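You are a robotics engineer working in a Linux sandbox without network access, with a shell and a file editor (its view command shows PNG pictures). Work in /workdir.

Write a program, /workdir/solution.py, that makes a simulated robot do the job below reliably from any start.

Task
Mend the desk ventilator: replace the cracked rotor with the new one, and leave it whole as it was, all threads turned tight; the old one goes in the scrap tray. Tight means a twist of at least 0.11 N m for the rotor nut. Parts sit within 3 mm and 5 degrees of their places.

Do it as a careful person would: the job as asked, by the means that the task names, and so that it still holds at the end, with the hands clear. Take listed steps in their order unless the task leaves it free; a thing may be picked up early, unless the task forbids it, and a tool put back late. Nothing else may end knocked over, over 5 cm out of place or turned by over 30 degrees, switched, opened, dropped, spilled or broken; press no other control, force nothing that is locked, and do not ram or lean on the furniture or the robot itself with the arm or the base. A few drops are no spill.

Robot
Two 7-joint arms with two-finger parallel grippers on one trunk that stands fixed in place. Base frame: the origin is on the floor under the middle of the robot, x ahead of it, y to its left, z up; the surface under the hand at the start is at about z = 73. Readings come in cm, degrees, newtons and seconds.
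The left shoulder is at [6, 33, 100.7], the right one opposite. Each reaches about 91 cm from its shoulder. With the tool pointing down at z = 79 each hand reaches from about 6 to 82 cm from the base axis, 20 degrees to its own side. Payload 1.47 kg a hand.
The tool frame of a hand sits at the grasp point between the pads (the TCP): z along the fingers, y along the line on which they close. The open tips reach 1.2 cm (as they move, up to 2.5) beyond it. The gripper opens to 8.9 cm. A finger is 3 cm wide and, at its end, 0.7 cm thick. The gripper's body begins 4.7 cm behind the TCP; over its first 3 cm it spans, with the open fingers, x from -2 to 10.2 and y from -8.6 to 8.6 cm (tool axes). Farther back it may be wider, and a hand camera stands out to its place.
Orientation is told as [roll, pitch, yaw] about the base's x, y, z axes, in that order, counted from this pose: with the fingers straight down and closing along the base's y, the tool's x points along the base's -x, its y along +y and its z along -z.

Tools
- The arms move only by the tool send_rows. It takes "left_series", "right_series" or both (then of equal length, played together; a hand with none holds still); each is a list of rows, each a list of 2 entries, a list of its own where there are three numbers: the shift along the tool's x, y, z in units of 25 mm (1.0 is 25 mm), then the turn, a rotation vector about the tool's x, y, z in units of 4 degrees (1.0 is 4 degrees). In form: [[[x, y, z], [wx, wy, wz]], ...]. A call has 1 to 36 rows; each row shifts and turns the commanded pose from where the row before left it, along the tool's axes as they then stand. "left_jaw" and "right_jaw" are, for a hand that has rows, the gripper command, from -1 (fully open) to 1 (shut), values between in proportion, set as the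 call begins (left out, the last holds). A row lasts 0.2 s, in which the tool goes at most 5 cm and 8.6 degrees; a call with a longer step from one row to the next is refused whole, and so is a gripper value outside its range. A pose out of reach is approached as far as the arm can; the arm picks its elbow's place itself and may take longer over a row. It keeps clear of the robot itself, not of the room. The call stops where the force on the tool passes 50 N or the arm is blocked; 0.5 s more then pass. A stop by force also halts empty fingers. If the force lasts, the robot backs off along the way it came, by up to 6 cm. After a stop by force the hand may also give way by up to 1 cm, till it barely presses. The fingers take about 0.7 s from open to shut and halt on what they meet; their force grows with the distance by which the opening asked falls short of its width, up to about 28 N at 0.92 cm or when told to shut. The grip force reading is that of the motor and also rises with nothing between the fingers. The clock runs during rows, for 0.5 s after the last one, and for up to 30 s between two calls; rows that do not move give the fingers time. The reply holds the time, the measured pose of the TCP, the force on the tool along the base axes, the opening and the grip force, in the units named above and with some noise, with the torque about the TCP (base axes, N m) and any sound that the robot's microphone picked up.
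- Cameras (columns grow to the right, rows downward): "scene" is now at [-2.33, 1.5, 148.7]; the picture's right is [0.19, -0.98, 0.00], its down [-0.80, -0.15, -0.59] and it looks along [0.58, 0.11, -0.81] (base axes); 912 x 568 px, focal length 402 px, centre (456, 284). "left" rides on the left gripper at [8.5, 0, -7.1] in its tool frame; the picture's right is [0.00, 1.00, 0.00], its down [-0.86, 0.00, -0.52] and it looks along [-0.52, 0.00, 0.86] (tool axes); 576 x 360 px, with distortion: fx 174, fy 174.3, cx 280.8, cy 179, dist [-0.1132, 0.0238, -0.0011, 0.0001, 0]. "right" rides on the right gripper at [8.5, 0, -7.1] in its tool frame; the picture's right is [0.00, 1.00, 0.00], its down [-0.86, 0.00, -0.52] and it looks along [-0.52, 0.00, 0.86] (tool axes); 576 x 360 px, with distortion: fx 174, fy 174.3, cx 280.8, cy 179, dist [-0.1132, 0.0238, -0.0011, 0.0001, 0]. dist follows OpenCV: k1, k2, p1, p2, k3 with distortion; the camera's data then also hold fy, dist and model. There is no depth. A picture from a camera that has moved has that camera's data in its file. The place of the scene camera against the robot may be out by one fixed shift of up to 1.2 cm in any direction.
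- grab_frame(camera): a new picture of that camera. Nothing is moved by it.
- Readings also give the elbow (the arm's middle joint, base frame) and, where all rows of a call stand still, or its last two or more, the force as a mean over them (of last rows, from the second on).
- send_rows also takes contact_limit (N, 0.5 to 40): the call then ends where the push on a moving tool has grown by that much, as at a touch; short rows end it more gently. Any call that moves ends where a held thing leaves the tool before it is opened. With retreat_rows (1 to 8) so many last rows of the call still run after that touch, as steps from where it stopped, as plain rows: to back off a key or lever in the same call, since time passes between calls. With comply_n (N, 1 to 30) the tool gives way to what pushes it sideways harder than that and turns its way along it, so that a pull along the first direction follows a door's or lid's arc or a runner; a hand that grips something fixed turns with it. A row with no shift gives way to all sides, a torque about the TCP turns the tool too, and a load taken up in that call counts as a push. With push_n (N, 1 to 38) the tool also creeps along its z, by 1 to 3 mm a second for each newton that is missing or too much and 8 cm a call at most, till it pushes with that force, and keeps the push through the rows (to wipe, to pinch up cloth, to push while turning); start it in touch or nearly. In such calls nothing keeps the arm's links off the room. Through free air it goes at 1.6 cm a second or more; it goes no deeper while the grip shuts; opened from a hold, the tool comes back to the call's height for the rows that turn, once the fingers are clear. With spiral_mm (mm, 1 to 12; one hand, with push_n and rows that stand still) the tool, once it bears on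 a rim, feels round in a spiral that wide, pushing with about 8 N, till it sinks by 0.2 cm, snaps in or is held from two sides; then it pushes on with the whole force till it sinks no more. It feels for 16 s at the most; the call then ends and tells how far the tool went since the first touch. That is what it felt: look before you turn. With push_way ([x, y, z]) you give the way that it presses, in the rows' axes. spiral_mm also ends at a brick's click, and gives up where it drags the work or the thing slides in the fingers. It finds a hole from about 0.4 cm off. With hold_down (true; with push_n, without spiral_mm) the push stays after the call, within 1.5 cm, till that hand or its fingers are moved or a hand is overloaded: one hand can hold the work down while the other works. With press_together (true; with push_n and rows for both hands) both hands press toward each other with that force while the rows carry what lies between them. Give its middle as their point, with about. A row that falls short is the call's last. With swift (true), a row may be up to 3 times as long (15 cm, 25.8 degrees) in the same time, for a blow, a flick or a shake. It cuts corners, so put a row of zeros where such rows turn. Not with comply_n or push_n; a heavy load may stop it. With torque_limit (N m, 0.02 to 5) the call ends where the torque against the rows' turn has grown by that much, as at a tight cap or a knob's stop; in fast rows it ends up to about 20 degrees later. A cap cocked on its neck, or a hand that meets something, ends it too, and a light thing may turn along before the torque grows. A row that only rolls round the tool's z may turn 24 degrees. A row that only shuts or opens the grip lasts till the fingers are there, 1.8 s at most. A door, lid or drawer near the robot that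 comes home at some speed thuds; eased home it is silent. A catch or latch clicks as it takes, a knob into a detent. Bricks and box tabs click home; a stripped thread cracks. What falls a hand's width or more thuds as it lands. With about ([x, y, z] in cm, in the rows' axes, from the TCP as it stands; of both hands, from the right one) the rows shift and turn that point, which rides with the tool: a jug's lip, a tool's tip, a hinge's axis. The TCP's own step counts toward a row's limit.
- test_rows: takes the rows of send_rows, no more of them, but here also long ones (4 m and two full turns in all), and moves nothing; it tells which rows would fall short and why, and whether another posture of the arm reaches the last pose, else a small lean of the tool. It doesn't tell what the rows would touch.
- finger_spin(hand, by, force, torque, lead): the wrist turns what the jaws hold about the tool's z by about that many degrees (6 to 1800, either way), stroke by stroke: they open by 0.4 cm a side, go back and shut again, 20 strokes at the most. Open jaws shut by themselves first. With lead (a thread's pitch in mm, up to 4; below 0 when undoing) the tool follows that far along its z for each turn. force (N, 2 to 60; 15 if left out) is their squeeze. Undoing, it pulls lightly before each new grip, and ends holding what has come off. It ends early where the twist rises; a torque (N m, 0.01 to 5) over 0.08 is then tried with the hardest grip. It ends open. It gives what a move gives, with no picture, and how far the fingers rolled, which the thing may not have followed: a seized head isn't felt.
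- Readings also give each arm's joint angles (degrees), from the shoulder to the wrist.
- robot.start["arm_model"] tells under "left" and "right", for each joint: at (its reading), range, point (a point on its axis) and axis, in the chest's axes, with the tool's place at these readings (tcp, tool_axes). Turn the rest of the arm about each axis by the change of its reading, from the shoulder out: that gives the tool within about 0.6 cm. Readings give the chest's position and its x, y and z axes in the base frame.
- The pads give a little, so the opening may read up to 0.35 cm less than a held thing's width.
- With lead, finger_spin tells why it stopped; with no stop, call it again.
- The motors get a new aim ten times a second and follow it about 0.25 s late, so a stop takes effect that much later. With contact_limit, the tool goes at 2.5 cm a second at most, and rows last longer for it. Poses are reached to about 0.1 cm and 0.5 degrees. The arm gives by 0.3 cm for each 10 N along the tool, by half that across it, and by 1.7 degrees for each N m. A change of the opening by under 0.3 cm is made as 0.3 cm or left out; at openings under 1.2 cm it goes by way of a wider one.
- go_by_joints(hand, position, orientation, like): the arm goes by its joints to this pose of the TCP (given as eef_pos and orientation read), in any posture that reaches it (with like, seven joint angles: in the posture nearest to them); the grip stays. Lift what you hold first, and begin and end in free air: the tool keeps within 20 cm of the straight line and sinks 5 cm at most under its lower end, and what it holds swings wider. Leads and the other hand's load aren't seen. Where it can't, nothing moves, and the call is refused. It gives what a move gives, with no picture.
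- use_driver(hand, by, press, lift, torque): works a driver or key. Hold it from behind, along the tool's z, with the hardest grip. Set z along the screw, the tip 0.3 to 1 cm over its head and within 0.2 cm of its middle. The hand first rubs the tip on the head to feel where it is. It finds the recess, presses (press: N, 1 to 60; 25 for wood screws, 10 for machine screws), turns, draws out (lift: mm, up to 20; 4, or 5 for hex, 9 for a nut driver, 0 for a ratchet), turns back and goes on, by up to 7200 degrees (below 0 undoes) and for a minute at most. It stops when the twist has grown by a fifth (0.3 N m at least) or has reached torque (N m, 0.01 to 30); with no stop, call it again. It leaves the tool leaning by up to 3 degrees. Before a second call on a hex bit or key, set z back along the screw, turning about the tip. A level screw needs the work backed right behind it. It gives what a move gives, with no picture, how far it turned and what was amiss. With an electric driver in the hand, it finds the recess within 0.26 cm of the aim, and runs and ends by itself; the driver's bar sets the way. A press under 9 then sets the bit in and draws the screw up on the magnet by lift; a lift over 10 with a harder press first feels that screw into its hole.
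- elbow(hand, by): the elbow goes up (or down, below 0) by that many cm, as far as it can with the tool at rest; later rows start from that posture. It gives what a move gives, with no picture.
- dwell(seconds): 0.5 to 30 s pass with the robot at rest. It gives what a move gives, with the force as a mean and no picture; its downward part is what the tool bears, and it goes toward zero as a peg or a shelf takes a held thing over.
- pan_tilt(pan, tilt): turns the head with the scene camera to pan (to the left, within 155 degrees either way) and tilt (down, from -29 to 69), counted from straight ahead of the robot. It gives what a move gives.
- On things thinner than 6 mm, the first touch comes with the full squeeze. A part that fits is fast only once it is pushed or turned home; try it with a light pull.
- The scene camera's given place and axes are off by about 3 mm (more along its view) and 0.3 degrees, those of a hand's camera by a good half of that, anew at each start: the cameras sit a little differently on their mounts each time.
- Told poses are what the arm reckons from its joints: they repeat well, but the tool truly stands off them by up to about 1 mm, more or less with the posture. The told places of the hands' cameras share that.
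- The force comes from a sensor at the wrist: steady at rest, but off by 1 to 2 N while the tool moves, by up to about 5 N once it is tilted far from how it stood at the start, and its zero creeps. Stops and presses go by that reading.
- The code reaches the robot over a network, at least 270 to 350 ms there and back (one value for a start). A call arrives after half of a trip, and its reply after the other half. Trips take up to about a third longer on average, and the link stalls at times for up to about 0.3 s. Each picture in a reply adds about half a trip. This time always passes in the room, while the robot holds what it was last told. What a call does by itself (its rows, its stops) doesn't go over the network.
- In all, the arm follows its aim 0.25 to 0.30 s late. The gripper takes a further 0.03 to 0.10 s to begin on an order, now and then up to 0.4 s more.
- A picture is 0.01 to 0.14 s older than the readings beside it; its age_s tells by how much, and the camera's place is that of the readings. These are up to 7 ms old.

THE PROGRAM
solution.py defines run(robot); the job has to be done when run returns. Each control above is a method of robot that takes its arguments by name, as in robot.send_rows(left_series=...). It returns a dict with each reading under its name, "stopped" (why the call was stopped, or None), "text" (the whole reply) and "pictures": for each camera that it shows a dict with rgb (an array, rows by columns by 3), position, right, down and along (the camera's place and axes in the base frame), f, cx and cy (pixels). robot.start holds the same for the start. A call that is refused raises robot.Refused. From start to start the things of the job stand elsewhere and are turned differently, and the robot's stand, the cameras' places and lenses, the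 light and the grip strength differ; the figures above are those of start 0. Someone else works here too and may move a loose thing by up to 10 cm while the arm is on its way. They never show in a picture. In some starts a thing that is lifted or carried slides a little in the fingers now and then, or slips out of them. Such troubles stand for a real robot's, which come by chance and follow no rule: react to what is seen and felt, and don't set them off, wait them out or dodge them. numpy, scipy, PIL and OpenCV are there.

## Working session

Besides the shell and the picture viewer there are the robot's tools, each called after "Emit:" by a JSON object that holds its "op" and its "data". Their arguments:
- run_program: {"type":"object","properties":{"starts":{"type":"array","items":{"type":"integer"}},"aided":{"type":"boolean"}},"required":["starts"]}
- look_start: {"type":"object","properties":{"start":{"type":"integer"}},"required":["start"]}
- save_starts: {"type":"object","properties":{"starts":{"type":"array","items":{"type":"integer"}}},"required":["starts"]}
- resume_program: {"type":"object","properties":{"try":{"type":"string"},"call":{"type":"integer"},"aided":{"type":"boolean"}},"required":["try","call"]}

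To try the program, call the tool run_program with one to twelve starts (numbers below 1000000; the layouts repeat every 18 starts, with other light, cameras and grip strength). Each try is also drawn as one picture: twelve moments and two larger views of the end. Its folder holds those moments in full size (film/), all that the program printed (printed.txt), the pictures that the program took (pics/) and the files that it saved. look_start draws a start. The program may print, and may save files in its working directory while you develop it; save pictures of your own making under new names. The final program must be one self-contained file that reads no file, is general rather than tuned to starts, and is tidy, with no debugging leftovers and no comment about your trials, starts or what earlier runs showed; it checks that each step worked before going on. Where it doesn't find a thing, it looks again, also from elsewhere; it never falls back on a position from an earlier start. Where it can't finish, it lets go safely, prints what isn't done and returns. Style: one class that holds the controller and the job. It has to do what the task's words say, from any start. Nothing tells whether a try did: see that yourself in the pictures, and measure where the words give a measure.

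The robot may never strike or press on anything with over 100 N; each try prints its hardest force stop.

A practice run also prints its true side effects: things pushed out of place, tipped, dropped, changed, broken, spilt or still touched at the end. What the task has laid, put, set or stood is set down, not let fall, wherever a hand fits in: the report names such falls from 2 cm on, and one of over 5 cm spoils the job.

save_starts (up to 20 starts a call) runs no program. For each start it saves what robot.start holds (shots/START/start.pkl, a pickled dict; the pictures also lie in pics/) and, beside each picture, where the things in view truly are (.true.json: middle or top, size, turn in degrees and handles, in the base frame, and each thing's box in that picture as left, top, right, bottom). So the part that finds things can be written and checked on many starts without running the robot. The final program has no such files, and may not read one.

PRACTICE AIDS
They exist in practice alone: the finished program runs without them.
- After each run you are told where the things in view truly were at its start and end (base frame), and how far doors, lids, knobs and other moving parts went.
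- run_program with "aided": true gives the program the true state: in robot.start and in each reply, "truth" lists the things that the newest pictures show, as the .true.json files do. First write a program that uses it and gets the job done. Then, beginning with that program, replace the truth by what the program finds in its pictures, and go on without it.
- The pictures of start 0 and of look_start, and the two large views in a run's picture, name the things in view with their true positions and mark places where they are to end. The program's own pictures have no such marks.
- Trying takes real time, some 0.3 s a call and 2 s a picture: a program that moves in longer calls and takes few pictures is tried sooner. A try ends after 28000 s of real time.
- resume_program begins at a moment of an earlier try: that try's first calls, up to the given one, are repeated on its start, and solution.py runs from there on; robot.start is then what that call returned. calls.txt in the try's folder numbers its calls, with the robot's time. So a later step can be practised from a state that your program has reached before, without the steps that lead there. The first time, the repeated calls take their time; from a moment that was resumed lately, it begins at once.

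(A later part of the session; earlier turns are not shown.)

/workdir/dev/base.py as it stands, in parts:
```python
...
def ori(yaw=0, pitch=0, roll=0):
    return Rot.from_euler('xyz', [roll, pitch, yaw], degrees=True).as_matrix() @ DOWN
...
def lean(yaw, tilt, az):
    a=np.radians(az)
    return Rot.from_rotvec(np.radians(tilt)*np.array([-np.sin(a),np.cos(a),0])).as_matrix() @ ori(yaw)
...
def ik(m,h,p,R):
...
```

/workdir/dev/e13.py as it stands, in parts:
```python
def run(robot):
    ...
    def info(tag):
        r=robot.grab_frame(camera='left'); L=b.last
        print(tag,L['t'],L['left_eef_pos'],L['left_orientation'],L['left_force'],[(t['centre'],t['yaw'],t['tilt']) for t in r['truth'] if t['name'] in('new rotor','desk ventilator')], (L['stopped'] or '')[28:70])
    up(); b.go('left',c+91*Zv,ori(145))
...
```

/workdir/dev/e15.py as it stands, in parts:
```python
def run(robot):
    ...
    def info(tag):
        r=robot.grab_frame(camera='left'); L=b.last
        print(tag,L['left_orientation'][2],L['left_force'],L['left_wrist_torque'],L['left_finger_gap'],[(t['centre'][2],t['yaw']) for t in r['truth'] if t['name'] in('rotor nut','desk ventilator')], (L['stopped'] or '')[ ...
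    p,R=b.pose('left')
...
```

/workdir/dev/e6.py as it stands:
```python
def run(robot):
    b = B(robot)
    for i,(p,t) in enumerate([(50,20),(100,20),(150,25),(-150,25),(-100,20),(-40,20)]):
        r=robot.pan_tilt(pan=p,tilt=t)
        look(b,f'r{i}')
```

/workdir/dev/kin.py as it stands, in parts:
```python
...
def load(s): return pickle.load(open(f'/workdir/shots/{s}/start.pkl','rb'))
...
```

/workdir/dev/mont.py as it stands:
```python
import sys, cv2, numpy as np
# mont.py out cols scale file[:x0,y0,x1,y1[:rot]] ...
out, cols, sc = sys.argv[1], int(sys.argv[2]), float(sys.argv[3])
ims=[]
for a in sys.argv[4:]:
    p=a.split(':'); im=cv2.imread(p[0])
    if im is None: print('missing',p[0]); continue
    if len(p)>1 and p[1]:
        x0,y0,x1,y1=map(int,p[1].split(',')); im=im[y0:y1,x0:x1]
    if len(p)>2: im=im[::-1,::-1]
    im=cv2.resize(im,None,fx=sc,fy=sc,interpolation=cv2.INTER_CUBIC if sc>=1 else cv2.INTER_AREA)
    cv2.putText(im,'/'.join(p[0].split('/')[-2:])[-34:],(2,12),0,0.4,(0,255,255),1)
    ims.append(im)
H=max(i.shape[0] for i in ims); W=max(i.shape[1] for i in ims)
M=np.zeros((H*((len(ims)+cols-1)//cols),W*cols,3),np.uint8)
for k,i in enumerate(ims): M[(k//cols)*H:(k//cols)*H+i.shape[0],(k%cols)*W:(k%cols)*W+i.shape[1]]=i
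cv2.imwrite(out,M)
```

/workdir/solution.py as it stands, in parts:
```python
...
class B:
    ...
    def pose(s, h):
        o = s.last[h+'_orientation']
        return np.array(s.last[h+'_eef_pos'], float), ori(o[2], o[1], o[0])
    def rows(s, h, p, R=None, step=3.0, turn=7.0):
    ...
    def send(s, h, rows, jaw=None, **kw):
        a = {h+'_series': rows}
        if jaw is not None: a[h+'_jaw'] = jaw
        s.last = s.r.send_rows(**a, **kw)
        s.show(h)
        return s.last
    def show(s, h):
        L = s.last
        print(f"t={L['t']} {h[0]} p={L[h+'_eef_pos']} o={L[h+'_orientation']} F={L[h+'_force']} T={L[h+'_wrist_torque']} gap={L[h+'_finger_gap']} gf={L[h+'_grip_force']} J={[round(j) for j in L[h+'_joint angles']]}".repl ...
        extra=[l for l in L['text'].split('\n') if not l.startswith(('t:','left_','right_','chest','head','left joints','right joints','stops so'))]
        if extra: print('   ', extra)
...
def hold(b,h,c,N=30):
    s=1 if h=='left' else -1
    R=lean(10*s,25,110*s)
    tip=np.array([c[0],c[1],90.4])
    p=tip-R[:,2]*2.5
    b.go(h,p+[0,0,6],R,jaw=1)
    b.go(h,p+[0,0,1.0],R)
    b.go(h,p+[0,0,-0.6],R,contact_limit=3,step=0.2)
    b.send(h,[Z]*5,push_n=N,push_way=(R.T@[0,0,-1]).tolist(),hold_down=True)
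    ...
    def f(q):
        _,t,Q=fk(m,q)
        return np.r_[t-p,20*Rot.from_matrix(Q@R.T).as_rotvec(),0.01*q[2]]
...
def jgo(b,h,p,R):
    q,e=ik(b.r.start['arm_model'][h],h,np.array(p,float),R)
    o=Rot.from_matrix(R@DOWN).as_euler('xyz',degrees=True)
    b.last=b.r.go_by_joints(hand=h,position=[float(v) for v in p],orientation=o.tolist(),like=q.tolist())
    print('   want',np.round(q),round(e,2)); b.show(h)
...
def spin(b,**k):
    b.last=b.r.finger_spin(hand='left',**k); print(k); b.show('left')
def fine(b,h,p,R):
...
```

```bash
cd /workdir && cat > /tmp/r.py <<'E'
exec(open('/workdir/dev/base.py').read())
d=pickle.load(open('/workdir/shots/0/start.pkl','rb')); M=d['arm_model']
np.set_printoptions(precision=1,suppress=True)
print(M['left']['range'])
def t(h,p,R,tag=''):
    q,e=ik(M[h],h,np.array(p,float),R); print(tag,h,p,q,round(e,2))
for r in (26,30,33,36,40):
    t('left',[6+r*np.cos(.5),33-r*np.sin(.5),76],ori(270),r)
for L in (30,35,40):
    for z in (78,84,95):
        t('left',[88.3,20.9,z],ori(171.6,L),L)
t('left',[59,-2,86.7],ori(146,35)); t('left',[69,28,78],ori(175,35))
t('left',[64,-2,95],ori(180)); t('left',[64,-2,98],ori(180)); t('right',[64,-2.8,98],ori(-270))
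H=lean(-225,25,-125); t('right',np.array([64,8,97])-2.5*H[:,2],H)
H=lean(225,25,125); t('left',np.array([64,-2,97])-2.5*H[:,2],H)
t('left',[44,22,104],ori(225)); t('right',[44,-22,104],ori(-225))
E
python3 /tmp/r.py; python3 dev/mont.py /tmp/a.png 3 3 runs/022_start0/v_clip.png:190,120,370,260 runs/022_start0/v_grip.png:190,140,370,280 runs/022_start0/v_peg94.png:190,100,370,240 runs/009_start0/v_f.png:190,100,370,240 runs/012_start0/v_e.png:190,100,370,240 runs/012_start0/v_f.png:190,100,370,240
```

```text
[[-175.0, 175.0], [-116.0, 118.0], [-175.0, 175.0], [-3.0, 181.0], [-175.0, 175.0], [-95.0, 178.0], [-175.0, 175.0]]
26 left [np.float64(28.81714660914969), np.float64(20.53493599629072), 76] [ 28.6 -10.5   0.  171.3   0.   19.2 118.6] 0.0
30 left [np.float64(32.327476856711186), np.float64(18.61723384187391), 76] [ 28.6  -3.4   0.  163.6   0.   19.8 118.6] 0.0
33 left [np.float64(34.9602245423823), np.float64(17.1789572260613), 76] [ 28.6   1.3   0.  157.7   0.   21.  118.6] 0.0
36 left [np.float64(37.59297222805342), np.float64(15.740680610248692), 76] [ 28.6   5.7  -0.  151.8   0.   22.5 118.6] 0.0
40 left [np.float64(41.10330247561491), np.float64(13.82297845583188), 76] [ 28.6  11.2  -0.  143.7   0.   25.1 118.6] 0.0
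30 left [88.3, 20.9, 78] [ 8.4 77.3  0.  36.   0.  36.7 -0.1] 0.0
30 left [88.3, 20.9, 84] [ 8.4 70.5  0.  38.8  0.  40.7 -0.1] 0.0
30 left [88.3, 20.9, 95] [ 8.4 65.7 -0.  30.   0.  53.4 -0.1] 0.41
35 left [88.3, 20.9, 78] [ 8.4 71.7  0.  49.4  0.1 23.9 -0.1] 0.0
35 left [88.3, 20.9, 84] [ 8.4 64.8 -0.  52.1  0.1 28.1 -0.1] 0.0
35 left [88.3, 20.9, 95] [ 8.4 58.3  0.  45.7  0.  41.  -0.1] 0.0
40 left [88.3, 20.9, 78] [ 8.4 69.6 -0.  56.7  0.1 13.8 -0.2] 0.0
40 left [88.3, 20.9, 84] [ 8.4 62.3 -0.  59.9  0.1 17.8 -0.1] 0.0
40 left [88.3, 20.9, 95] [ 8.4 53.7  0.  57.   0.1 29.4 -0.1] 0.0
 left [59, -2, 86.7] [ 33.8  23.6   0.  119.9   3.7   1.6  -3.8] 0.0
 left [69, 28, 78] [  3.7  35.4   0.  119.4  -4.2  -9.8   3.1] 0.0
 left [64, -2, 95] [31.1 47.5 -0.  50.3  0.  82.2 31.1] 0.0
 left [64, -2, 98] [31.1 49.6 -0.  41.7  0.  88.7 31.1] 0.0
 right [64, -2.8, 98] [ 27.5  39.8  -0.   58.3   0.   81.9 117.5] 0.0
 right [63.4  7.1 99.3] [32.7 28.6  0.  82.5 12.8 46.3 70.6] 0.0
 left [63.4 -1.1 99.3] [27.9 22.3  0.  91.6 15.9 44.7 63.7] 0.0
 left [44, 22, 104] [ 16.1 -16.2  -0.  121.6   0.   74.6  61.1] 0.0
 right [44, -22, 104] [ 16.1 -16.2   0.  121.5   0.   74.6  61.1] 0.0
```

View /tmp/a.png

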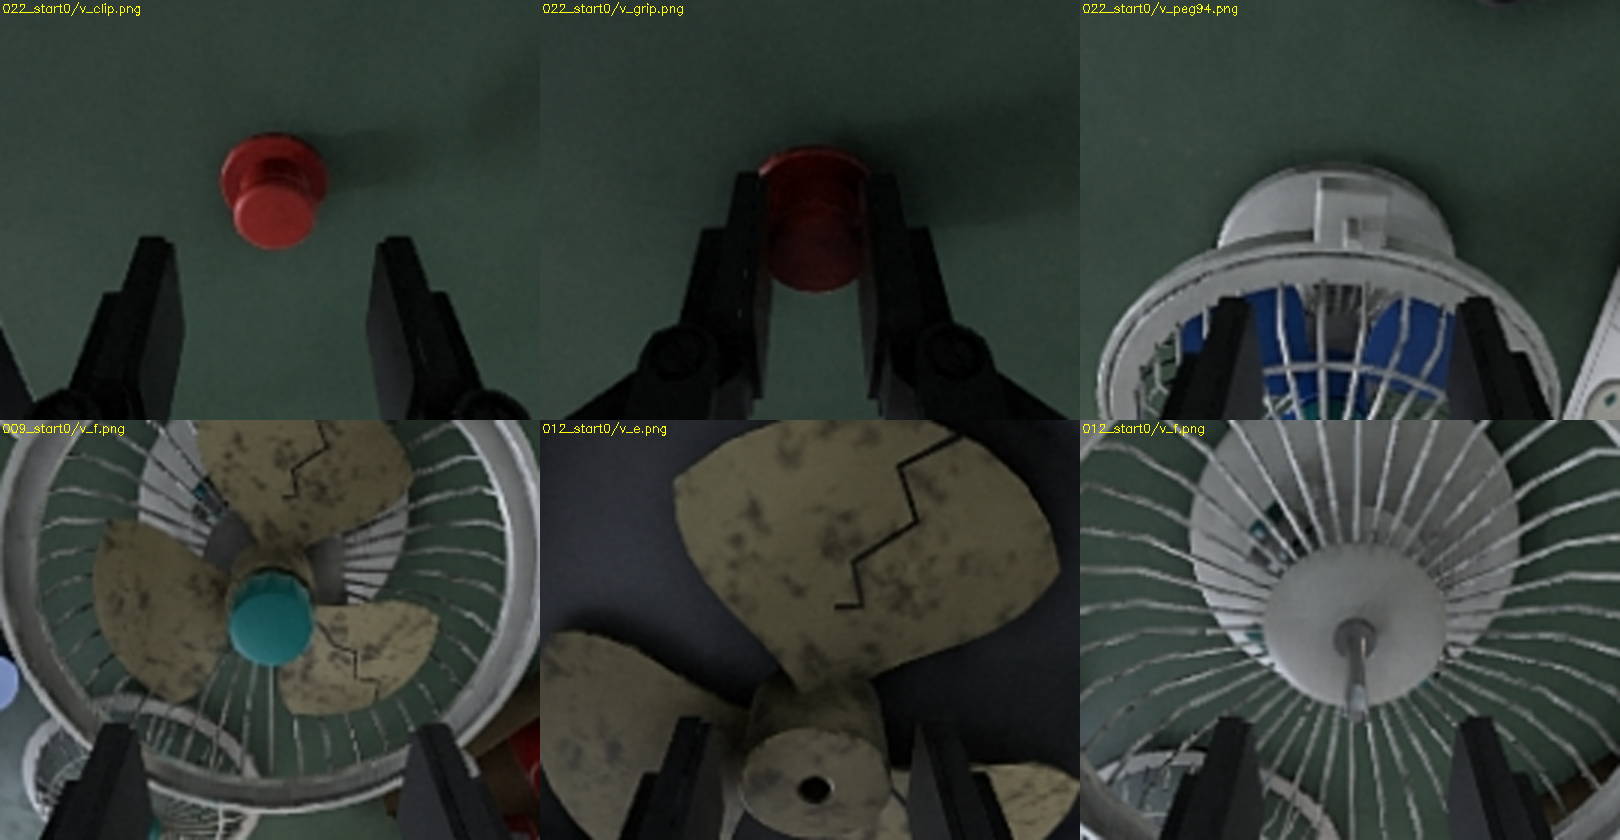

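```bash
cd /workdir && cat > /tmp/t.py <<'E'
import sys; sys.path.insert(0,'/workdir/dev')
from kin import *
def plan(p,z,x0,x1,y0,y1,cell):
    X,Y=np.meshgrid(np.arange(x0,x1,cell),np.arange(y0,y1,cell),indexing='ij')
    d=np.stack([X,Y,np.full_like(X,z)],-1)-p['position']
    w=d@p['along']; u=d@p['right']/w; v=d@p['down']/w
    return cv2.remap(p['rgb'],(u*p['f']+p['cx']).astype('f4'),(v*p['f']+p['cy']).astype('f4'),cv2.INTER_LINEAR)
ims=[]
for s in range(18):
    p=load(s)['pictures']['scene']
    im=plan(p,73.,10,100,-50,60,.35)
    g=plan(p,73.,26,34,-25,-5,.5).reshape(-1,3)
    hsv=cv2.cvtColor(g[None].astype('f4')/255,cv2.COLOR_RGB2HSV)[0]
    print(s,np.median(g,0),np.round(np.median(hsv,0),2),np.round(hsv.std(0),3))
    ims.append(im[::-1,::-1,::-1])
cv2.imwrite('/tmp/a.png',np.vstack([np.hstack(ims[i:i+6]) for i in (0,6,12)]))
E
python3 /tmp/t.py
```

```text
0 [72. 86. 72.] [115.71   0.18   0.34] [10.995  0.016  0.02 ]
1 [48. 68. 58.] [150.     0.28   0.27] [1.93  0.012 0.01 ]
2 [55. 67. 52.] [108.75   0.23   0.26] [7.276 0.01  0.017]
3 [62. 74. 59.] [108.     0.21   0.29] [5.404 0.012 0.019]
4 [52. 66. 55.] [132.     0.21   0.26] [9.315 0.031 0.023]
5 [69. 79. 56.] [86.4   0.3   0.31] [8.405 0.02  0.057]
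6 [78. 95. 77.] [116.67   0.2    0.37] [6.773 0.012 0.015]
7 [72. 89. 71.] [120.     0.21   0.35] [3.042 0.01  0.007]
8 [65. 78. 65.] [115.71   0.18   0.31] [8.912 0.014 0.024]
9 [54.5 64.  50. ] [99.41  0.23  0.25] [7.674 0.02  0.022]
10 [68. 84. 66.] [116.25   0.22   0.33] [7.018 0.011 0.016]
11 [42. 60. 52.] [153.33   0.29   0.24] [3.376 0.019 0.008]
12 [53. 69. 55.] [127.06   0.23   0.27] [4.195 0.014 0.007]
13 [71. 85. 69.] [112.5    0.2    0.33] [6.696 0.009 0.023]
14 [47. 60. 48.] [124.62   0.21   0.24] [10.516  0.023  0.014]
15 [64. 77. 61.] [109.41   0.21   0.3 ] [7.205 0.017 0.015]
16 [58. 75. 63.] [137.65   0.23   0.29] [4.158 0.018 0.014]
17 [77. 90. 69.] [97.14  0.24  0.35] [3.772 0.01  0.012]
```

View /tmp/a.png

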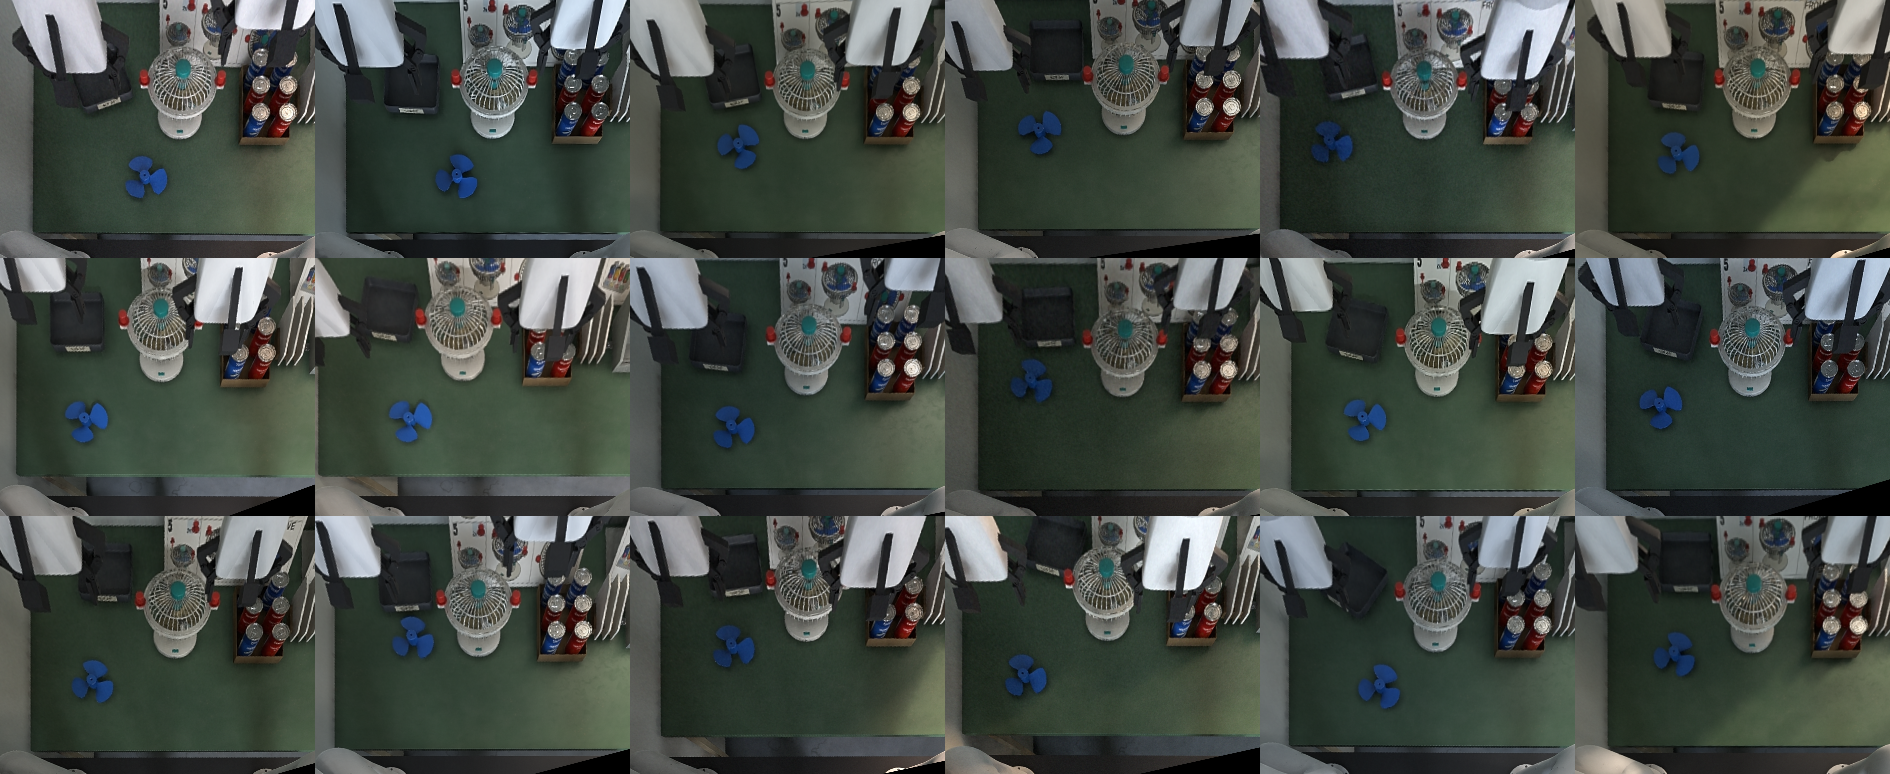

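```bash
cd /workdir && cat > dev/main.py <<'E'
"""Mend the desk ventilator: swap its cracked rotor for the new one.

Lengths are in cm and angles in degrees; places are in the robot's base frame.
"""
from collections import namedtuple
from functools import partial

import cv2
import numpy as np
from scipy import ndimage
from scipy.spatial.transform import Rotation

TABLE = 73.0
CARRY = TABLE + 22.0        # tool height at which a held part clears the ventilator
REST = (44.0, 22.0, TABLE + 31.0)
SHOULDER = (6.0, 33.0)
SIDE = {"left": 1, "right": -1}
OTHER = {"left": "right", "right": "left"}
FINGERTIP = 2.5             # how far nearly shut fingers reach beyond the tool point
STANDOFF = 8.3              # height of the tool over what its camera measures
STILL = [[0, 0, 0], [0, 0, 0]]
TRIES = 5

RIM_HEIGHT, RIM_RADIUS = TABLE + 13.1, 10.1
PEG_RADIUS = 10.8
KNOB_TOP = TABLE + 17.4
TRAY_FLOOR, TRAY_HEIGHT, TRAY_WIDTH = TABLE + 0.4, 2.8, 18.0
NUT_PITCH = 1.0             # mm
NUT_TWIST = 0.16            # N m

# width: where the fingers hold it; area: what shows of its colour from above;
# grip, mark: heights of the tool point and of the sighted feature over its foot;
# seat: height of its foot when fitted; lead: how far it sinks into its seat.
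Part = namedtuple("Part", "name hand colour radius width area grip mark seat lead")
CLIPS = {hand: Part(f"{hand} clip", hand, "red", 1.65, 2.2, 9.5, 3.15, 0.8, TABLE + 13.1, 1.2)
         for hand in SIDE}
GUARD = Part("guard", "left", "teal", 9.6, 4.1, 16.0, 6.25, 4.3, TABLE + 12.5, 0.6)
NUT = Part("nut", "left", "teal", 1.5, 2.95, 9.5, 2.9, 1.0, TABLE + 12.0, 1.0)
OLD_ROTOR = Part("old rotor", "left", "brown", 7.8, 3.35, 95.0, 4.2, 2.8, TABLE + 9.2, 3.8)
NEW_ROTOR = OLD_ROTOR._replace(name="new rotor", colour="blue")


class VentilatorMender:
    """Finds the parts in the pictures, moves the arms and does the job."""

    def __init__(self, robot):
        self.robot = robot
        self.state = robot.start
        self.yaw = dict.fromkeys(SIDE)          # unwrapped; None while the posture is unknown
        self.held = dict.fromkeys(SIDE)
        self.camera_shift = {hand: np.zeros(3) for hand in SIDE}
        self.centre = None                      # the ventilator's axis
        self.bearing = None                     # from its axis to its left peg
        self.tray = None
        self.places = {}                        # where loose parts were last known to lie

    # ---------------------------------------------------------------- the job

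    def run(self):
        steps = [
            ("find the ventilator", self.find_ventilator),
            ("take the left clip off", partial(self.take_clip_off, "left")),
            ("take the right clip off", partial(self.take_clip_off, "right")),
            ("take the guard off", self.take_guard_off),
            ("unscrew the nut", self.unscrew_nut),
            ("put the old rotor in the scrap tray", self.scrap_old_rotor),
            ("fit the new rotor", self.fit_new_rotor),
            ("screw the nut on", self.screw_nut_on),
            ("tighten the nut", self.tighten_nut),
            ("fit the guard", self.fit_guard),
            ("fit the left clip", partial(self.fit_clip, "left")),
            ("fit the right clip", partial(self.fit_clip, "right")),
        ]
        while steps and self.attempt(*steps[0]):
            steps.pop(0)
        self.let_go()
        print("Not done: " + "; ".join(name for name, _ in steps) if steps else "Done.")

    def attempt(self, name, step):
        """Run a step; after a setback, free the hands and begin it again."""
        for _ in range(TRIES):
            try:
                step()
                return True
            except (RuntimeError, self.robot.Refused) as trouble:
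                print(f"Setback in '{name}': {trouble}")
                self.let_go()
        return False

    def let_go(self):
        """Set down what is carried, release what is not, and draw both hands back."""
        for hand in sorted(SIDE, key=lambda hand: self.held[hand] is not None):
            for action in (self.park, self.release, self.rest):
                try:
                    action(hand)
                except (RuntimeError, self.robot.Refused) as trouble:
                    print(f"Setback in clearing the {hand} hand: {trouble}")

    def find_ventilator(self):
        for hand in SIDE:
            self.swing(hand, 270 * SIDE[hand])
        for pan, tilt in ((5, 52), (25, 45), (-20, 45)):
            self.call("pan_tilt", pan=pan, tilt=tilt)
            found = self.see_ventilator(self.picture("scene"))
            if found:
                self.centre, self.bearing = found
                break
        else:
            raise RuntimeError("the ventilator is not in sight")
        self.survey()
        self.calibrate("left", self.centre, RIM_HEIGHT, self.see_rim)
        self.rest("left")
        clip = CLIPS["right"]
        self.calibrate("right", self.peg("right"), clip.seat + clip.mark,
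                       partial(self.see_part, part=clip, foot=clip.seat))
        self.rest("right")

    def take_clip_off(self, hand):
        clip = CLIPS[hand]
        self.survey()
        self.rest("left")
        self.hold_ventilator(OTHER[hand])
        place = self.sight(clip, self.peg(hand), clip.seat, 270 * SIDE[hand], within=2.5)
        if place is not None:
            self.grip(clip, place, clip.seat)
            self.shift(hand, 2.5, step=0.2)
            self.take(clip)
        self.rest(OTHER[hand])
        self.put_aside(clip, self.peg(hand))

    def take_guard_off(self):
        self.survey()
        place = self.sight(GUARD, self.centre, GUARD.seat, 270, within=5.0)
        if place is not None:
            self.grip(GUARD, place, GUARD.seat)
            self.shift("left", 1.5, step=0.3)
            self.take(GUARD)
        self.put_aside(GUARD, self.centre)

    def unscrew_nut(self):
        self.survey()
        if self.sight(NUT, self.centre, NUT.seat, 270, within=1.5) is not None:
            self.grip(NUT, self.centre, NUT.seat)
            self.spin(-1, "come off", force=25)
            self.shift("left", 1.0, step=0.2)
            self.take(NUT)
        self.put_aside(NUT, self.centre)

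    def scrap_old_rotor(self):
        self.find_tray()
        self.survey()
        place, foot = self.centre, OLD_ROTOR.seat
        if self.see_part(self.picture("left"), place, OLD_ROTOR, foot, within=3.0) is None:
            place, foot = self.find_loose(OLD_ROTOR, self.tray), TABLE
        lean = self.lean_for(self.tray)
        part = OLD_ROTOR._replace(grip=OLD_ROTOR.grip + self.lean_rise(lean))
        self.travel("left", place, self.toward_shoulder(place), lean)
        self.grip(part, place, foot)
        self.shift("left", 4.5, step=0.5)
        self.take(part)
        way = self.tray - self.centre
        clear = self.centre + way * min(1.0, 21.0 / np.linalg.norm(way))
        self.travel("left", clear, self.toward_shoulder(self.tray), lean)
        self.set_down(part, self.tray, TRAY_FLOOR)
        self.places[OLD_ROTOR.name] = self.tray
        picture = self.look_at_tray()
        if self.see_part(picture, self.tray, OLD_ROTOR, TRAY_FLOOR, within=3.0) is None:
            raise RuntimeError("the old rotor does not lie in the tray")

    def fit_new_rotor(self):
        self.survey()
        self.pick_up(NEW_ROTOR)
        self.insert(NEW_ROTOR, self.centre, NEW_ROTOR.seat + 1.0, spiral=4)
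        self.release("left")

    def screw_nut_on(self):
        self.survey()
        self.pick_up(NUT)
        self.insert(NUT, self.centre, NUT.seat + 0.8, spiral=3)
        self.spin(1, "twist", force=20, torque=0.07)
        self.release("left")

    def tighten_nut(self):
        self.survey()
        self.grip(NUT, self.centre, NUT.seat)
        self.send("left", [STILL] * 4)
        zero = self.state["left_wrist_torque"][2]
        for _ in range(40):
            self.send("left", [[[0, 0, 0], [0, 0, 0.5]]] * 2 + [STILL] * 3)
            if self.state["left_wrist_torque"][2] - zero >= NUT_TWIST:
                break
        else:
            raise RuntimeError("the nut is not tight yet")
        self.release("left")
        self.yaw["left"] = None

    def fit_guard(self):
        self.survey()
        self.pick_up(GUARD)
        self.insert(GUARD, self.centre, GUARD.seat + 0.3, spiral=3)
        self.release("left")

    def fit_clip(self, hand):
        clip = CLIPS[hand]
        self.survey()
        self.rest("left")
        self.pick_up(clip)
        self.travel(hand, self.peg(hand), 270 * SIDE[hand])
        self.hold_ventilator(OTHER[hand])
        self.insert(clip, self.peg(hand), clip.seat + 0.9, spiral=5)
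        for force in (20, 28, 36):
            self.send(hand, [STILL] * 15, push_n=force, comply_n=2)
            if "snap" in self.state["text"]:
                break
        else:
            raise RuntimeError("the clip did not snap home")
        self.release(hand)
        self.rest(OTHER[hand])
        self.rest(hand)

    # ---------------------------------------------------------------- handling

    def hold_ventilator(self, hand):
        """Press on the guard's knob with shut fingers, leaning away from the other hand."""
        side = SIDE[hand]
        self.rise(hand)
        self.jaw(hand, 0)
        axes = self.axes(225 * side, 25, 125 * side)
        point = np.append(self.centre, KNOB_TOP) - FINGERTIP * axes[:, 2]
        self.move(hand, point + [0, 0, 6], axes)
        self.move(hand, point + [0, 0, 1.5], axes)
        self.touch(hand, point[2] - 0.8)
        self.send(hand, [STILL] * 15, push_n=30, push_way=(-axes[2]).tolist(),
                  hold_down=True, comply_n=1)

    def grip(self, part, place, foot):
        hand, height = part.hand, foot + part.grip
        self.jaw(hand, part.width + 2.0)
        self.settle(hand, (*place, height + 2.5))
        self.move(hand, (*place, height), step=0.5, contact_limit=6)
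        if self.state["stopped"]:
            raise RuntimeError(f"the fingers met something beside the {part.name}")
        self.jaw(hand, 0)
        self.check_grip(part)

    def check_grip(self, part):
        if abs(self.state[part.hand + "_finger_gap"] - part.width) > 0.45:
            self.held[part.hand] = None
            raise RuntimeError(f"the {part.name} is not in the fingers")

    def take(self, part):
        """Count a gripped part as carried from here on, and lift it."""
        self.check_grip(part)
        self.held[part.hand] = part
        self.rise(part.hand)

    def pick_up(self, part):
        place = self.find_loose(part, self.places.get(part.name))
        self.grip(part, place, TABLE)
        self.take(part)

    def put_aside(self, part, seat):
        """Park a part just taken off; if it is already off its seat, find where it lies."""
        if self.held[part.hand]:
            self.park(part.hand)
        else:
            self.find_loose(part, seat)
        if part.hand == "right":
            self.rest("right")

    def park(self, hand):
        part = self.held[hand]
        if part:
            self.rise(hand)
            place = self.free_place(part)
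            self.travel(hand, place, self.clear_yaw(hand, place))
            self.places[part.name] = place
            self.set_down(part, place, TABLE)

    def set_down(self, part, place, floor):
        hand, height = part.hand, floor + part.grip
        self.move(hand, (*place, height + 8.0))
        self.move(hand, (*place, height + 2.0), step=0.5, contact_limit=6)
        if not self.state["stopped"]:
            self.touch(hand, height - 1.5)
        if self.pose(hand)[0][2] > height + 1.5:
            raise RuntimeError(f"something is in the way of the {part.name}")
        self.release(hand)

    def insert(self, part, place, entered, spiral):
        """Lower a held part onto its seat and feel for the way in until its foot is below `entered`."""
        hand = part.hand
        self.travel(hand, place, self.yaw[hand])
        self.settle(hand, (*place, part.seat + part.lead + part.grip + 1.2))
        self.touch(hand, part.seat + part.grip - 1.0)
        for _ in range(4):
            if self.pose(hand)[0][2] - part.grip < entered:
                self.held[hand] = None
                return
            self.send(hand, [STILL] * 5, push_n=5, spiral_mm=spiral)
        raise RuntimeError(f"the {part.name} does not go onto its seat")

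    def spin(self, way, sign, **options):
        """Turn the nut on (way 1) or off (way -1) until the reply holds `sign`."""
        self.yaw["left"] = None
        for _ in range(5):
            self.call("finger_spin", hand="left", by=1800 * way, lead=NUT_PITCH * way, **options)
            if sign in (self.state["stopped"] or ""):
                return
        raise RuntimeError("the nut does not run along its thread")

    def release(self, hand):
        """Open the fingers a little and go straight up."""
        self.held[hand] = None
        self.jaw(hand, min(self.state[hand + "_finger_gap"] + 1.6, 8.8))
        self.shift(hand, 3.0, step=1.0)

    # ---------------------------------------------------------------- looking

    def picture(self, camera):
        picture = dict(self.robot.grab_frame(camera=camera)["pictures"][camera])
        if camera in SIDE:
            picture["position"] = picture["position"] + self.pose(camera)[1] @ self.camera_shift[camera]
        rgb = picture["rgb"].astype(np.float32)
        red, green, blue = np.moveaxis(np.log(cv2.blur(rgb, (5, 5)) + 8), -1, 0)
        table = (abs(green - (red + blue) / 2 - 0.2) < 0.09) & (abs(red - blue) < 0.4)
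        if table.mean() > 0.02:
            rgb *= np.float32([60, 75, 60]) / np.median(rgb[table], axis=0)
        picture["rgb"] = rgb
        return picture

    def measure(self, hand, guess, height, yaw, see):
        """Hover over a feature until `see` finds it right under the tool; return its place."""
        self.travel(hand, guess, yaw)
        self.jaw(hand, 6.0)
        for _ in range(4):
            self.hover(hand, guess, height + STANDOFF)
            place = see(self.picture(hand), guess)
            if place is None or np.linalg.norm(place - guess) < 0.6:
                return place
            guess = place
        return None

    def calibrate(self, hand, guess, height, see):
        """Sight one feature from opposite yaws to learn how far the camera is off its told place."""
        places, frames = [], []
        for yaw in (90, 270):
            places.append(self.measure(hand, guess, height, yaw * SIDE[hand], see))
            frames.append(self.pose(hand)[1][:2, :2])
        if any(place is None for place in places):
            raise RuntimeError(f"the {hand} camera does not see the ventilator")
        shift = np.linalg.solve(frames[0] - frames[1], places[1] - places[0])
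        if np.linalg.norm(shift) > 1.0:
            raise RuntimeError(f"the two views of the {hand} camera disagree")
        self.camera_shift[hand][:2] += shift

    def survey(self):
        """Measure where the ventilator stands and how it is turned."""
        self.centre = self.measure("left", self.centre, RIM_HEIGHT, 270, self.see_rim)
        self.bearing = self.see_lug(self.picture("left"))

    def sight(self, part, guess, foot, yaw, within):
        see = partial(self.see_part, part=part, foot=foot, within=within)
        return self.measure(part.hand, guess, foot + part.mark, yaw, see)

    def find_loose(self, part, guess):
        """Find a part on the table and leave its hand hovering over it."""
        seen = self.see_part(self.picture("scene"), guess, part, TABLE, within=30.0)
        place = self.sight(part, seen, TABLE, self.clear_yaw(part.hand, seen), within=12.0)
        self.places[part.name] = place
        return place

    def find_tray(self):
        self.tray = self.see_tray(self.picture("scene"), None)
        self.tray = self.see_tray(self.look_at_tray(), self.tray)

    def look_at_tray(self):
        lean, yaw = self.lean_for(self.tray), self.toward_shoulder(self.tray)
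        back = (2 + 14 * np.sin(np.radians(lean))) * self.heading(yaw)
        self.travel("left", self.tray + back, yaw, lean)
        return self.picture("left")

    def free_place(self, part):
        """The free spot of table nearest to where this part is best kept."""
        middle, half, cell = self.centre + (-22, -10), 36.0, 0.5
        grid = self.grid(middle, half, cell)
        free = self.mask(self.plan(self.picture("scene"), grid, TABLE), "table")
        room = ndimage.distance_transform_edt(np.pad(ndimage.binary_closing(free), 1))[1:-1, 1:-1] * cell
        reach = np.linalg.norm(grid - np.multiply(SHOULDER, (1, SIDE[part.hand])), axis=-1)
        liked = {"guard": (-24, -12), "right clip": (-19, -27)}.get(part.name, (-24, 6))
        lack = (np.maximum(0, max(part.radius + 2.5, 7.0) - room)
                + np.maximum(0, 23 - np.linalg.norm(grid - self.centre, axis=-1))
                + np.maximum(0, abs(reach - 51) - 15))
        cost = 20 * lack + np.linalg.norm(grid - self.centre - liked, axis=-1)
        return grid[np.unravel_index(cost.argmin(), cost.shape)]

    # ---------------------------------------------------------------- pictures

    @staticmethod
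    def grid(middle, half, cell):
        steps = np.arange(-half, half + cell / 2, cell)
        return np.stack(np.meshgrid(steps, steps, indexing="ij"), axis=-1) + middle

    @staticmethod
    def plan(picture, grid, height):
        """The picture's colours at these places of a level plane; black where it shows none."""
        rays = np.dstack([grid, np.full(grid.shape[:2], height)]) - picture["position"]
        depth = np.maximum(rays @ picture["along"], 1.0)
        x, y = rays @ picture["right"] / depth, rays @ picture["down"] / depth
        k1, k2, p1, p2, k3 = picture.get("dist", np.zeros(5))
        r2 = x * x + y * y
        radial = 1 + r2 * (k1 + r2 * (k2 + r2 * k3))
        u = (x * radial + 2 * p1 * x * y + p2 * (r2 + 2 * x * x)) * picture["f"] + picture["cx"]
        v = (y * radial + 2 * p2 * x * y + p1 * (r2 + 2 * y * y)) * picture.get("fy", picture["f"]) + picture["cy"]
        return cv2.remap(picture["rgb"], np.float32(u), np.float32(v), cv2.INTER_LINEAR)

    @staticmethod
    def mask(rgb, colour):
        red, green, blue = np.moveaxis(np.log(cv2.blur(rgb, (3, 3)) + 8), -1, 0)
        return {
            "table": (green - (red + blue) / 2 > 0.1) & (abs(red - blue) < 0.35) & (green > red),
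        }[colour]

    # ---------------------------------------------------------------- moving

    def peg(self, hand):
        return self.centre + SIDE[hand] * PEG_RADIUS * self.heading(self.bearing)

    @staticmethod
    def heading(angle):
        return np.array([np.cos(np.radians(angle)), np.sin(np.radians(angle))])

    @staticmethod
    def toward_shoulder(place):
        """The bearing from a place to the left shoulder."""
        x, y = np.subtract(SHOULDER, place)
        return np.degrees(np.arctan2(y, x)) % 360

    @staticmethod
    def lean_for(place):
        """How far the left tool has to lean to reach a place."""
        beyond = np.linalg.norm(place - SHOULDER) - 68.0
        return np.degrees(np.arcsin(np.clip(beyond / 24.0, 0, 0.58)))

    @staticmethod
    def lean_rise(lean):
        """How much lower the fingers' lowest corner lies when the tool leans."""
        return FINGERTIP * (np.cos(np.radians(lean)) - 1) + 1.5 * np.sin(np.radians(lean))

    def clear_yaw(self, hand, place):
        """A yaw at which the hand, low over a place, keeps off the ventilator and stays inboard."""
        def lack(yaw):
            outline = place + [12 * self.heading(yaw + 180), 7 * self.heading(yaw + 90), 7 * self.heading(yaw - 90)]
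            near = 15.0 - np.linalg.norm(outline - self.centre, axis=1).min()
            outboard = outline[0, 1] - max(self.centre[1] + 36.0, place[1])
            return max(0.0, near) + max(0.0, outboard)
        return min((yaw * SIDE[hand] for yaw in range(270, 0, -45)), key=lack)

    @classmethod
    def axes(cls, yaw, lean=0.0, toward=None):
        """The tool's axes, pointing down, with the wrist leaning toward a bearing (the yaw's own)."""
        hinge = np.append(cls.heading((yaw if toward is None else toward) + 90), 0)
        turn = Rotation.from_rotvec(np.radians(lean) * hinge) * Rotation.from_euler("z", yaw, degrees=True)
        return turn.as_matrix() * [-1, 1, -1]

    def pose(self, hand):
        turn = Rotation.from_euler("xyz", self.state[hand + "_orientation"], degrees=True)
        return np.array(self.state[hand + "_eef_pos"], float), turn.as_matrix() * [-1, 1, -1]

    def call(self, control, **arguments):
        self.state = getattr(self.robot, control)(**arguments)
        for part in filter(None, self.held.values()):
            self.check_grip(part)

    def send(self, hand, rows, **options):
        self.call("send_rows", **{hand + "_series": rows}, **options)

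    def jaw(self, hand, gap):
        if abs(self.state[hand + "_finger_gap"] - gap) > 0.3:
            self.send(hand, [STILL], **{hand + "_jaw": 1 - gap / 4.44})

    def move(self, hand, point, axes=None, step=2.5, **options):
        """Go straight to a pose; only a move with a contact limit may be stopped short."""
        start, frame = self.pose(hand)
        way = np.subtract(point, start)
        turn = Rotation.from_matrix(frame.T @ (frame if axes is None else axes)).as_rotvec()
        count = int(min(36, max(1, np.ceil(np.linalg.norm(way) / step), np.ceil(np.linalg.norm(turn) / 0.11))))
        rows = [[(way @ frame @ Rotation.from_rotvec(turn * i / count).as_matrix() / count / 2.5).tolist(),
                 (np.degrees(turn) / count / 4).tolist()] for i in range(count)]
        self.send(hand, rows, **options)
        if self.state["stopped"] and "contact_limit" not in options:
            raise RuntimeError(self.state["stopped"])

    def shift(self, hand, up, step):
        self.move(hand, self.pose(hand)[0] + [0, 0, up], step=step)

    def settle(self, hand, point):
        """Go to a point and take out what is left of the error."""
        self.move(hand, point, self.aim[hand])
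        for _ in range(2):
            error = np.subtract(point, self.pose(hand)[0])
            if np.linalg.norm(error[:2]) < 0.06:
                break
            self.move(hand, point - 0.3 * error)

    def hover(self, hand, place, height):
        self.move(hand, (*place, height), self.aim[hand])

    def touch(self, hand, lowest):
        self.move(hand, (*self.pose(hand)[0][:2], lowest), step=0.2, contact_limit=2.5)
        if not self.state["stopped"]:
            raise RuntimeError("nothing was felt under the hand")

    def rise(self, hand):
        up = CARRY - self.pose(hand)[0][2]
        if up > 1.0:
            self.shift(hand, up, step=2.0)

    def travel(self, hand, place, yaw, lean=0.0):
        """Go over a place at carrying height; a wide turn of the wrist is made at the resting place."""
        if self.yaw[hand] is None or abs(yaw - self.yaw[hand]) > 50:
            self.rest(hand)
            self.swing(hand, yaw)
        self.yaw[hand], self.aim[hand] = yaw, self.axes(yaw, lean)
        if np.linalg.norm(self.pose(hand)[0][:2] - place) > 1.0:
            self.rise(hand)
        self.move(hand, (*place, max(CARRY, min(self.pose(hand)[0][2], CARRY + 2))), self.aim[hand])

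    def rest(self, hand):
        point = np.multiply(REST, (1, SIDE[hand], 1))
        if np.linalg.norm(self.pose(hand)[0] - point) > 1.0:
            self.rise(hand)
            self.move(hand, point, None if self.yaw[hand] is None else self.axes(self.yaw[hand]))

    def swing(self, hand, yaw):
        """Take up a yaw at the resting place, with the elbow up and the wrist well within its range."""
        point = np.multiply(REST, (1, SIDE[hand], 1))
        self.call("go_by_joints", hand=hand, position=point.tolist(),
                  orientation=[0, 0, (yaw + 180) % 360 - 180],
                  like=[16, -16, 0, 122, 0, 75, SIDE[hand] * yaw - 164])
        self.yaw[hand] = yaw


def run(robot):
    VentilatorMender(robot).run()
E
sed -i 's/        self.held = dict.fromkeys(SIDE)/        self.aim = dict.fromkeys(SIDE)          # the axes each tool is meant to have\n        self.held = dict.fromkeys(SIDE)/' dev/main.py
cat > dev/log.py <<'E'


import pickle, sys
NAMES={'left clip':'guard clip','right clip':'guard clip','guard':'front guard','nut':'rotor nut','old rotor':'cracked rotor','new rotor':'new rotor'}
class Logged(VentilatorMender):
    n=0; truth=None; ncall=0
    def __init__(s, robot):
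        super().__init__(robot); s.known={}; s.note(robot.start)
    def note(s, r):
        if not r.get('truth'): return
        s.truth=r['truth']
    def true_xy(s, name, near=None):
        out=[]
        for t in s.truth or []:
            if t['name']==name:
                c=np.array(t.get('centre') or t['top'],float)
                if 'rotor' in name and 'nut' not in name: c[:2]-=0.6*s.heading(t['yaw'])
                out.append((c,t))
        if not out: return None,None
        return min(out,key=lambda o:0 if near is None else np.linalg.norm(o[0][:2]-near[:2]))
    def call(s, control, **a):
        s.state=getattr(s.robot,control)(**a); s.ncall+=1; s.note(s.state)
        L=s.state; h=a.get('hand') or ('right' if 'right_series' in a else 'left')
        fr=[f.name for f in __import__('traceback').extract_stack()[:-1] if f.name not in('send','call','move','run','attempt','<module>') and hasattr(s,f.name)]
        opts={k:v for k,v in a.items() if k in('push_n','spiral_mm','by','torque')}
        extra=[l[:110] for l in L['text'].split('\n') if not l.startswith(('t:','left_','right_','chest','head','left joints','right joints','stops so'))]
        extra=['TOUCH' if 'changed by as much' in l else l for l in extra]
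        p=s.held[h]; inh=''
        if p and s.truth:
            c,t=s.true_xy(NAMES[p.name],s.pose(h)[0])
            if c is not None: inh=' inhand %s tilt %s'%(np.round((c-s.pose(h)[0])@s.pose(h)[1],2).tolist(),t.get('tilt'))
        print(f"#{s.ncall} {L['t']} {'>'.join(fr)} {h[0]} {opts or ''} p={L[h+'_eef_pos']} o={L[h+'_orientation']} F={L[h+'_force']} Tz={L[h+'_wrist_torque'][2]} gap={L[h+'_finger_gap']} J={[round(j) for j in L[h+'_joint angles']]}{inh} {extra or ''}".replace(', ',','))
        for part in filter(None, s.held.values()): s.check_grip(part)
    def picture(s, camera):
        real=s.robot
        class Tap:
            def grab_frame(_, camera):
                s.reply=real.grab_frame(camera=camera); return s.reply
        s.robot=Tap()
        try: pic=super().picture(camera)
        finally: s.robot=real
        s.ncall+=1; s.note(s.reply); s.n+=1
        fr=[f.name for f in __import__('traceback').extract_stack()[:-1] if f.name not in('run','attempt','<module>') and hasattr(s,f.name)]
        raw=dict(s.reply['pictures'][camera]); rgb=raw.pop('rgb')
        raw['png']=cv2.imencode('.png',rgb)[1]
        pickle.dump(dict(pic=raw,cam=camera,where=fr,truth=s.reply.get('truth'),shift=s.camera_shift.get(camera),state={k:v for k,v in s.state.items() if k not in('pictures','truth','arm_model')}),open(f'p{s.n:03d}.pkl','wb'))
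        print(f"#{s.ncall} PIC {s.n} {camera} {'>'.join(fr)}")
        for t in s.reply.get('truth') or []:
            if t['name'] in('guard clip',) or 'centre' not in t and t['name']!='scrap': continue
            c=np.array(t.get('centre') or t['top']); k=t['name']
            if k in NAMES.values() or k in('scrap','desk ventilator'):
                o=s.known.get(k)
                if o is not None and (np.linalg.norm(o[0]-c)>0.25 or (k=='desk ventilator' and abs(o[1]-t['yaw'])>1)): print('      CHANGED',k,o[0].tolist(),o[1],'->',c.tolist(),t['yaw'],t.get('tilt'))
                s.known[k]=(c,t['yaw'])
        return pic
Main=Logged
def run(robot):
    Main(robot).run()
E
cat > dev/aid.py <<'E'


class Aided(Logged):
    def see_ventilator(s,pic):
        return s.true_xy('front guard')[0][:2], 90.0
    def see_rim(s,pic,guess):
        for n in('desk ventilator','front guard','rotor nut'):
            c,t=s.true_xy(n)
            if c is not None and np.linalg.norm(c[:2]-guess)<12: return c[:2]
        return guess
    def see_lug(s,pic):
        c,t=s.true_xy('desk ventilator')
        return s.bearing if c is None else t['yaw']+180
    def see_part(s,picture,guess,part,foot,within=3.0):
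        c,t=s.true_xy(NAMES[part.name],guess)
        if c is None or abs(t['foot_top_z'][0]-foot)>1.5: return None
        if guess is not None and np.linalg.norm(c[:2]-guess)>within: return None
        return c[:2]
    def see_tray(s,pic,guess):
        c,t=s.true_xy('scrap')
        return guess if c is None else c[:2]
Main=Aided
E
cat dev/main.py dev/log.py dev/aid.py > solution.py; python3 -c "import solution"
```

```text
(no output)
```

Emit:
{"op": "run_program", "data": {"starts": [0], "aided": true}}

```text
start 0: the program crashed; ended at 484 s after 140 calls; force stops 0; side effects: none; picture: runs/024_start0/film.png
truly, at the start (base frame, cm): new rotor middle [38.2, 9.9, 74.4], turned 17.0 degrees; front guard middle [59.0, -2.0, 87.9], turned -90.0 degrees; rotor nut middle [59.0, -2.0, 86.0], turned -90.0 degrees; guard clip middle [59.0, 8.8, 87.2], turned -90.0 degrees; guard clip middle [59.0, -12.8, 87.2], turned -90.0 degrees; cracked rotor middle [59.0, -2.6, 83.6], turned -90.0 degrees; scrap top [71.0, 25.2, 73.4], turned -70.0 degrees; herring can middle [53.7, -26.3, 77.8], turned -56.0 degrees; desk ventilator middle [59.0, -2.0, 80.1], turned -90.0 degrees
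truly, at the end (base frame, cm): new rotor middle [38.2, 9.9, 74.4], turned 17.0 degrees; front guard middle [35.9, -15.0, 75.4], turned -91.0 degrees; rotor nut middle [24.9, -28.4, 74.0], turned -92.0 degrees; guard clip middle [28.5, -2.4, 74.0], turned -90.0 degrees; guard clip middle [42.1, -28.9, 74.0], turned -90.0 degrees; cracked rotor middle [58.8, -2.6, 83.6], turned -92.0 degrees; herring can middle [53.7, -26.3, 77.8], turned -56.0 degrees; tomato paste can middle [53.7, -34.6, 77.8], turned -73.0 degrees; tomato paste can middle [62.0, -26.3, 77.8], turned -100.0 degrees; tomato paste can middle [62.0, -34.6, 77.8], turned -88.0 degrees; card tray middle [62.0, -30.5, 74.7], turned -90.0 degrees; desk ventilator middle [58.9, -1.9, 80.1], turned -91.0 degrees; herring can middle [70.3, -26.3, 77.8], turned -140.0 degrees; herring can middle [70.3, -34.6, 77.8], turned -139.0 degrees; divider middle [64.0, -42.7, 78.2], turned -90.0 degrees; divider middle [64.0, -45.5, 78.2], turned -90.0 degrees
>travel>swing l  p=[43.99,22.02,104.0] o=[0.0,0.0,-89.8] F=[0.0,-0.1,0.3] Tz=0.0 gap=2.99 J=[16,-16,0,122,0,75,106] inhand [-0.02,0.01,1.9] tilt 1 
#134 471.3 unscrew_nut>put_aside>park>travel l  p=[24.74,-28.48,96.92] o=[0.0,0.0,-90.1] F=[0.2,0.0,0.3] Tz=-0.01 gap=2.99 J=[56,39,28,66,-17,80,172] inhand [-0.02,-0.04,1.92] tilt 1 
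#135 473.5 unscrew_nut>put_aside>park>set_down l  p=[24.94,-28.5,83.96] o=[0.0,-0.1,-90.2] F=[-0.1,0.2,0.4] Tz=0.0 gap=2.99 J=[56,44,24,79,-19,62,173] inhand [0.0,-0.04,1.86] tilt 1 
#136 477.1 unscrew_nut>put_aside>park>set_down l  p=[24.93,-28.51,77.86] o=[0.1,-0.1,-90.2] F=[0.1,0.1,0.2] Tz=-0.01 gap=2.99 J=[60,48,17,81,-16,54,172] inhand [0.01,-0.03,1.86] tilt 1 
#137 480.6 unscrew_nut>put_aside>park>set_down>touch l  p=[24.93,-28.48,75.9] o=[0.0,0.0,-90.2] F=[0.0,0.2,0.9] Tz=-0.01 gap=2.99 J=[63,49,13,81,-13,51,170] inhand [0.08,-0.03,1.9] tilt 1 ['TOUCH']
#138 481.9 unscrew_nut>put_aside>park>set_down>release>jaw l  p=[24.93,-28.49,75.9] o=[0.0,0.0,-90.2] F=[0.0,-0.1,0.3] Tz=0.0 gap=4.6 J=[63,49,13,81,-13,51,170] 
#139 483.5 unscrew_nut>put_aside>park>set_down>release>shift l  p=[24.92,-28.41,78.9] o=[0.0,0.0,-90.2] F=[0.1,0.1,0.3] Tz=-0.02 gap=4.6 J=[63,46,14,81,-12,54,169] 
#140 PIC 24 scene scrap_old_rotor>find_tray
      CHANGED rotor nut [58.9, -1.9, 93.1] -51.0 -> [24.9, -28.4, 74.0] -92.0 0
Traceback (most recent call last):
  File "solution.py", line 604, in run
    Main(robot).run()
    ~~~~~~~~~~~~~~~^^
  File "solution.py", line 75, in run
    while steps and self.attempt(*steps[0]):
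                    ~~~~~~~~~~~~^^^^^^^^^^^
  File "solution.py", line 84, in attempt
    step()
    ~~~~^^
  File "solution.py", line 151, in scrap_old_rotor
    self.find_tray()
    ~~~~~~~~~~~~~~^^
  File "solution.py", line 376, in find_tray
    self.tray = self.see_tray(self.look_at_tray(), self.tray)
                              ~~~~~~~~~~~~~~~~~^^
  File "solution.py", line 379, in look_at_tray
    lean, yaw = self.lean_for(self.tray), self.toward_shoulder(self.tray)
                ~~~~~~~~~~~~~^^^^^^^^^^^
  File "solution.py", line 443, in lean_for
    beyond = np.linalg.norm(place - SHOULDER) - 68.0
                            ~~~~~~^~~~~~~~~~
TypeError: unsupported operand type(s) for -: 'NoneType' and 'tuple'
```

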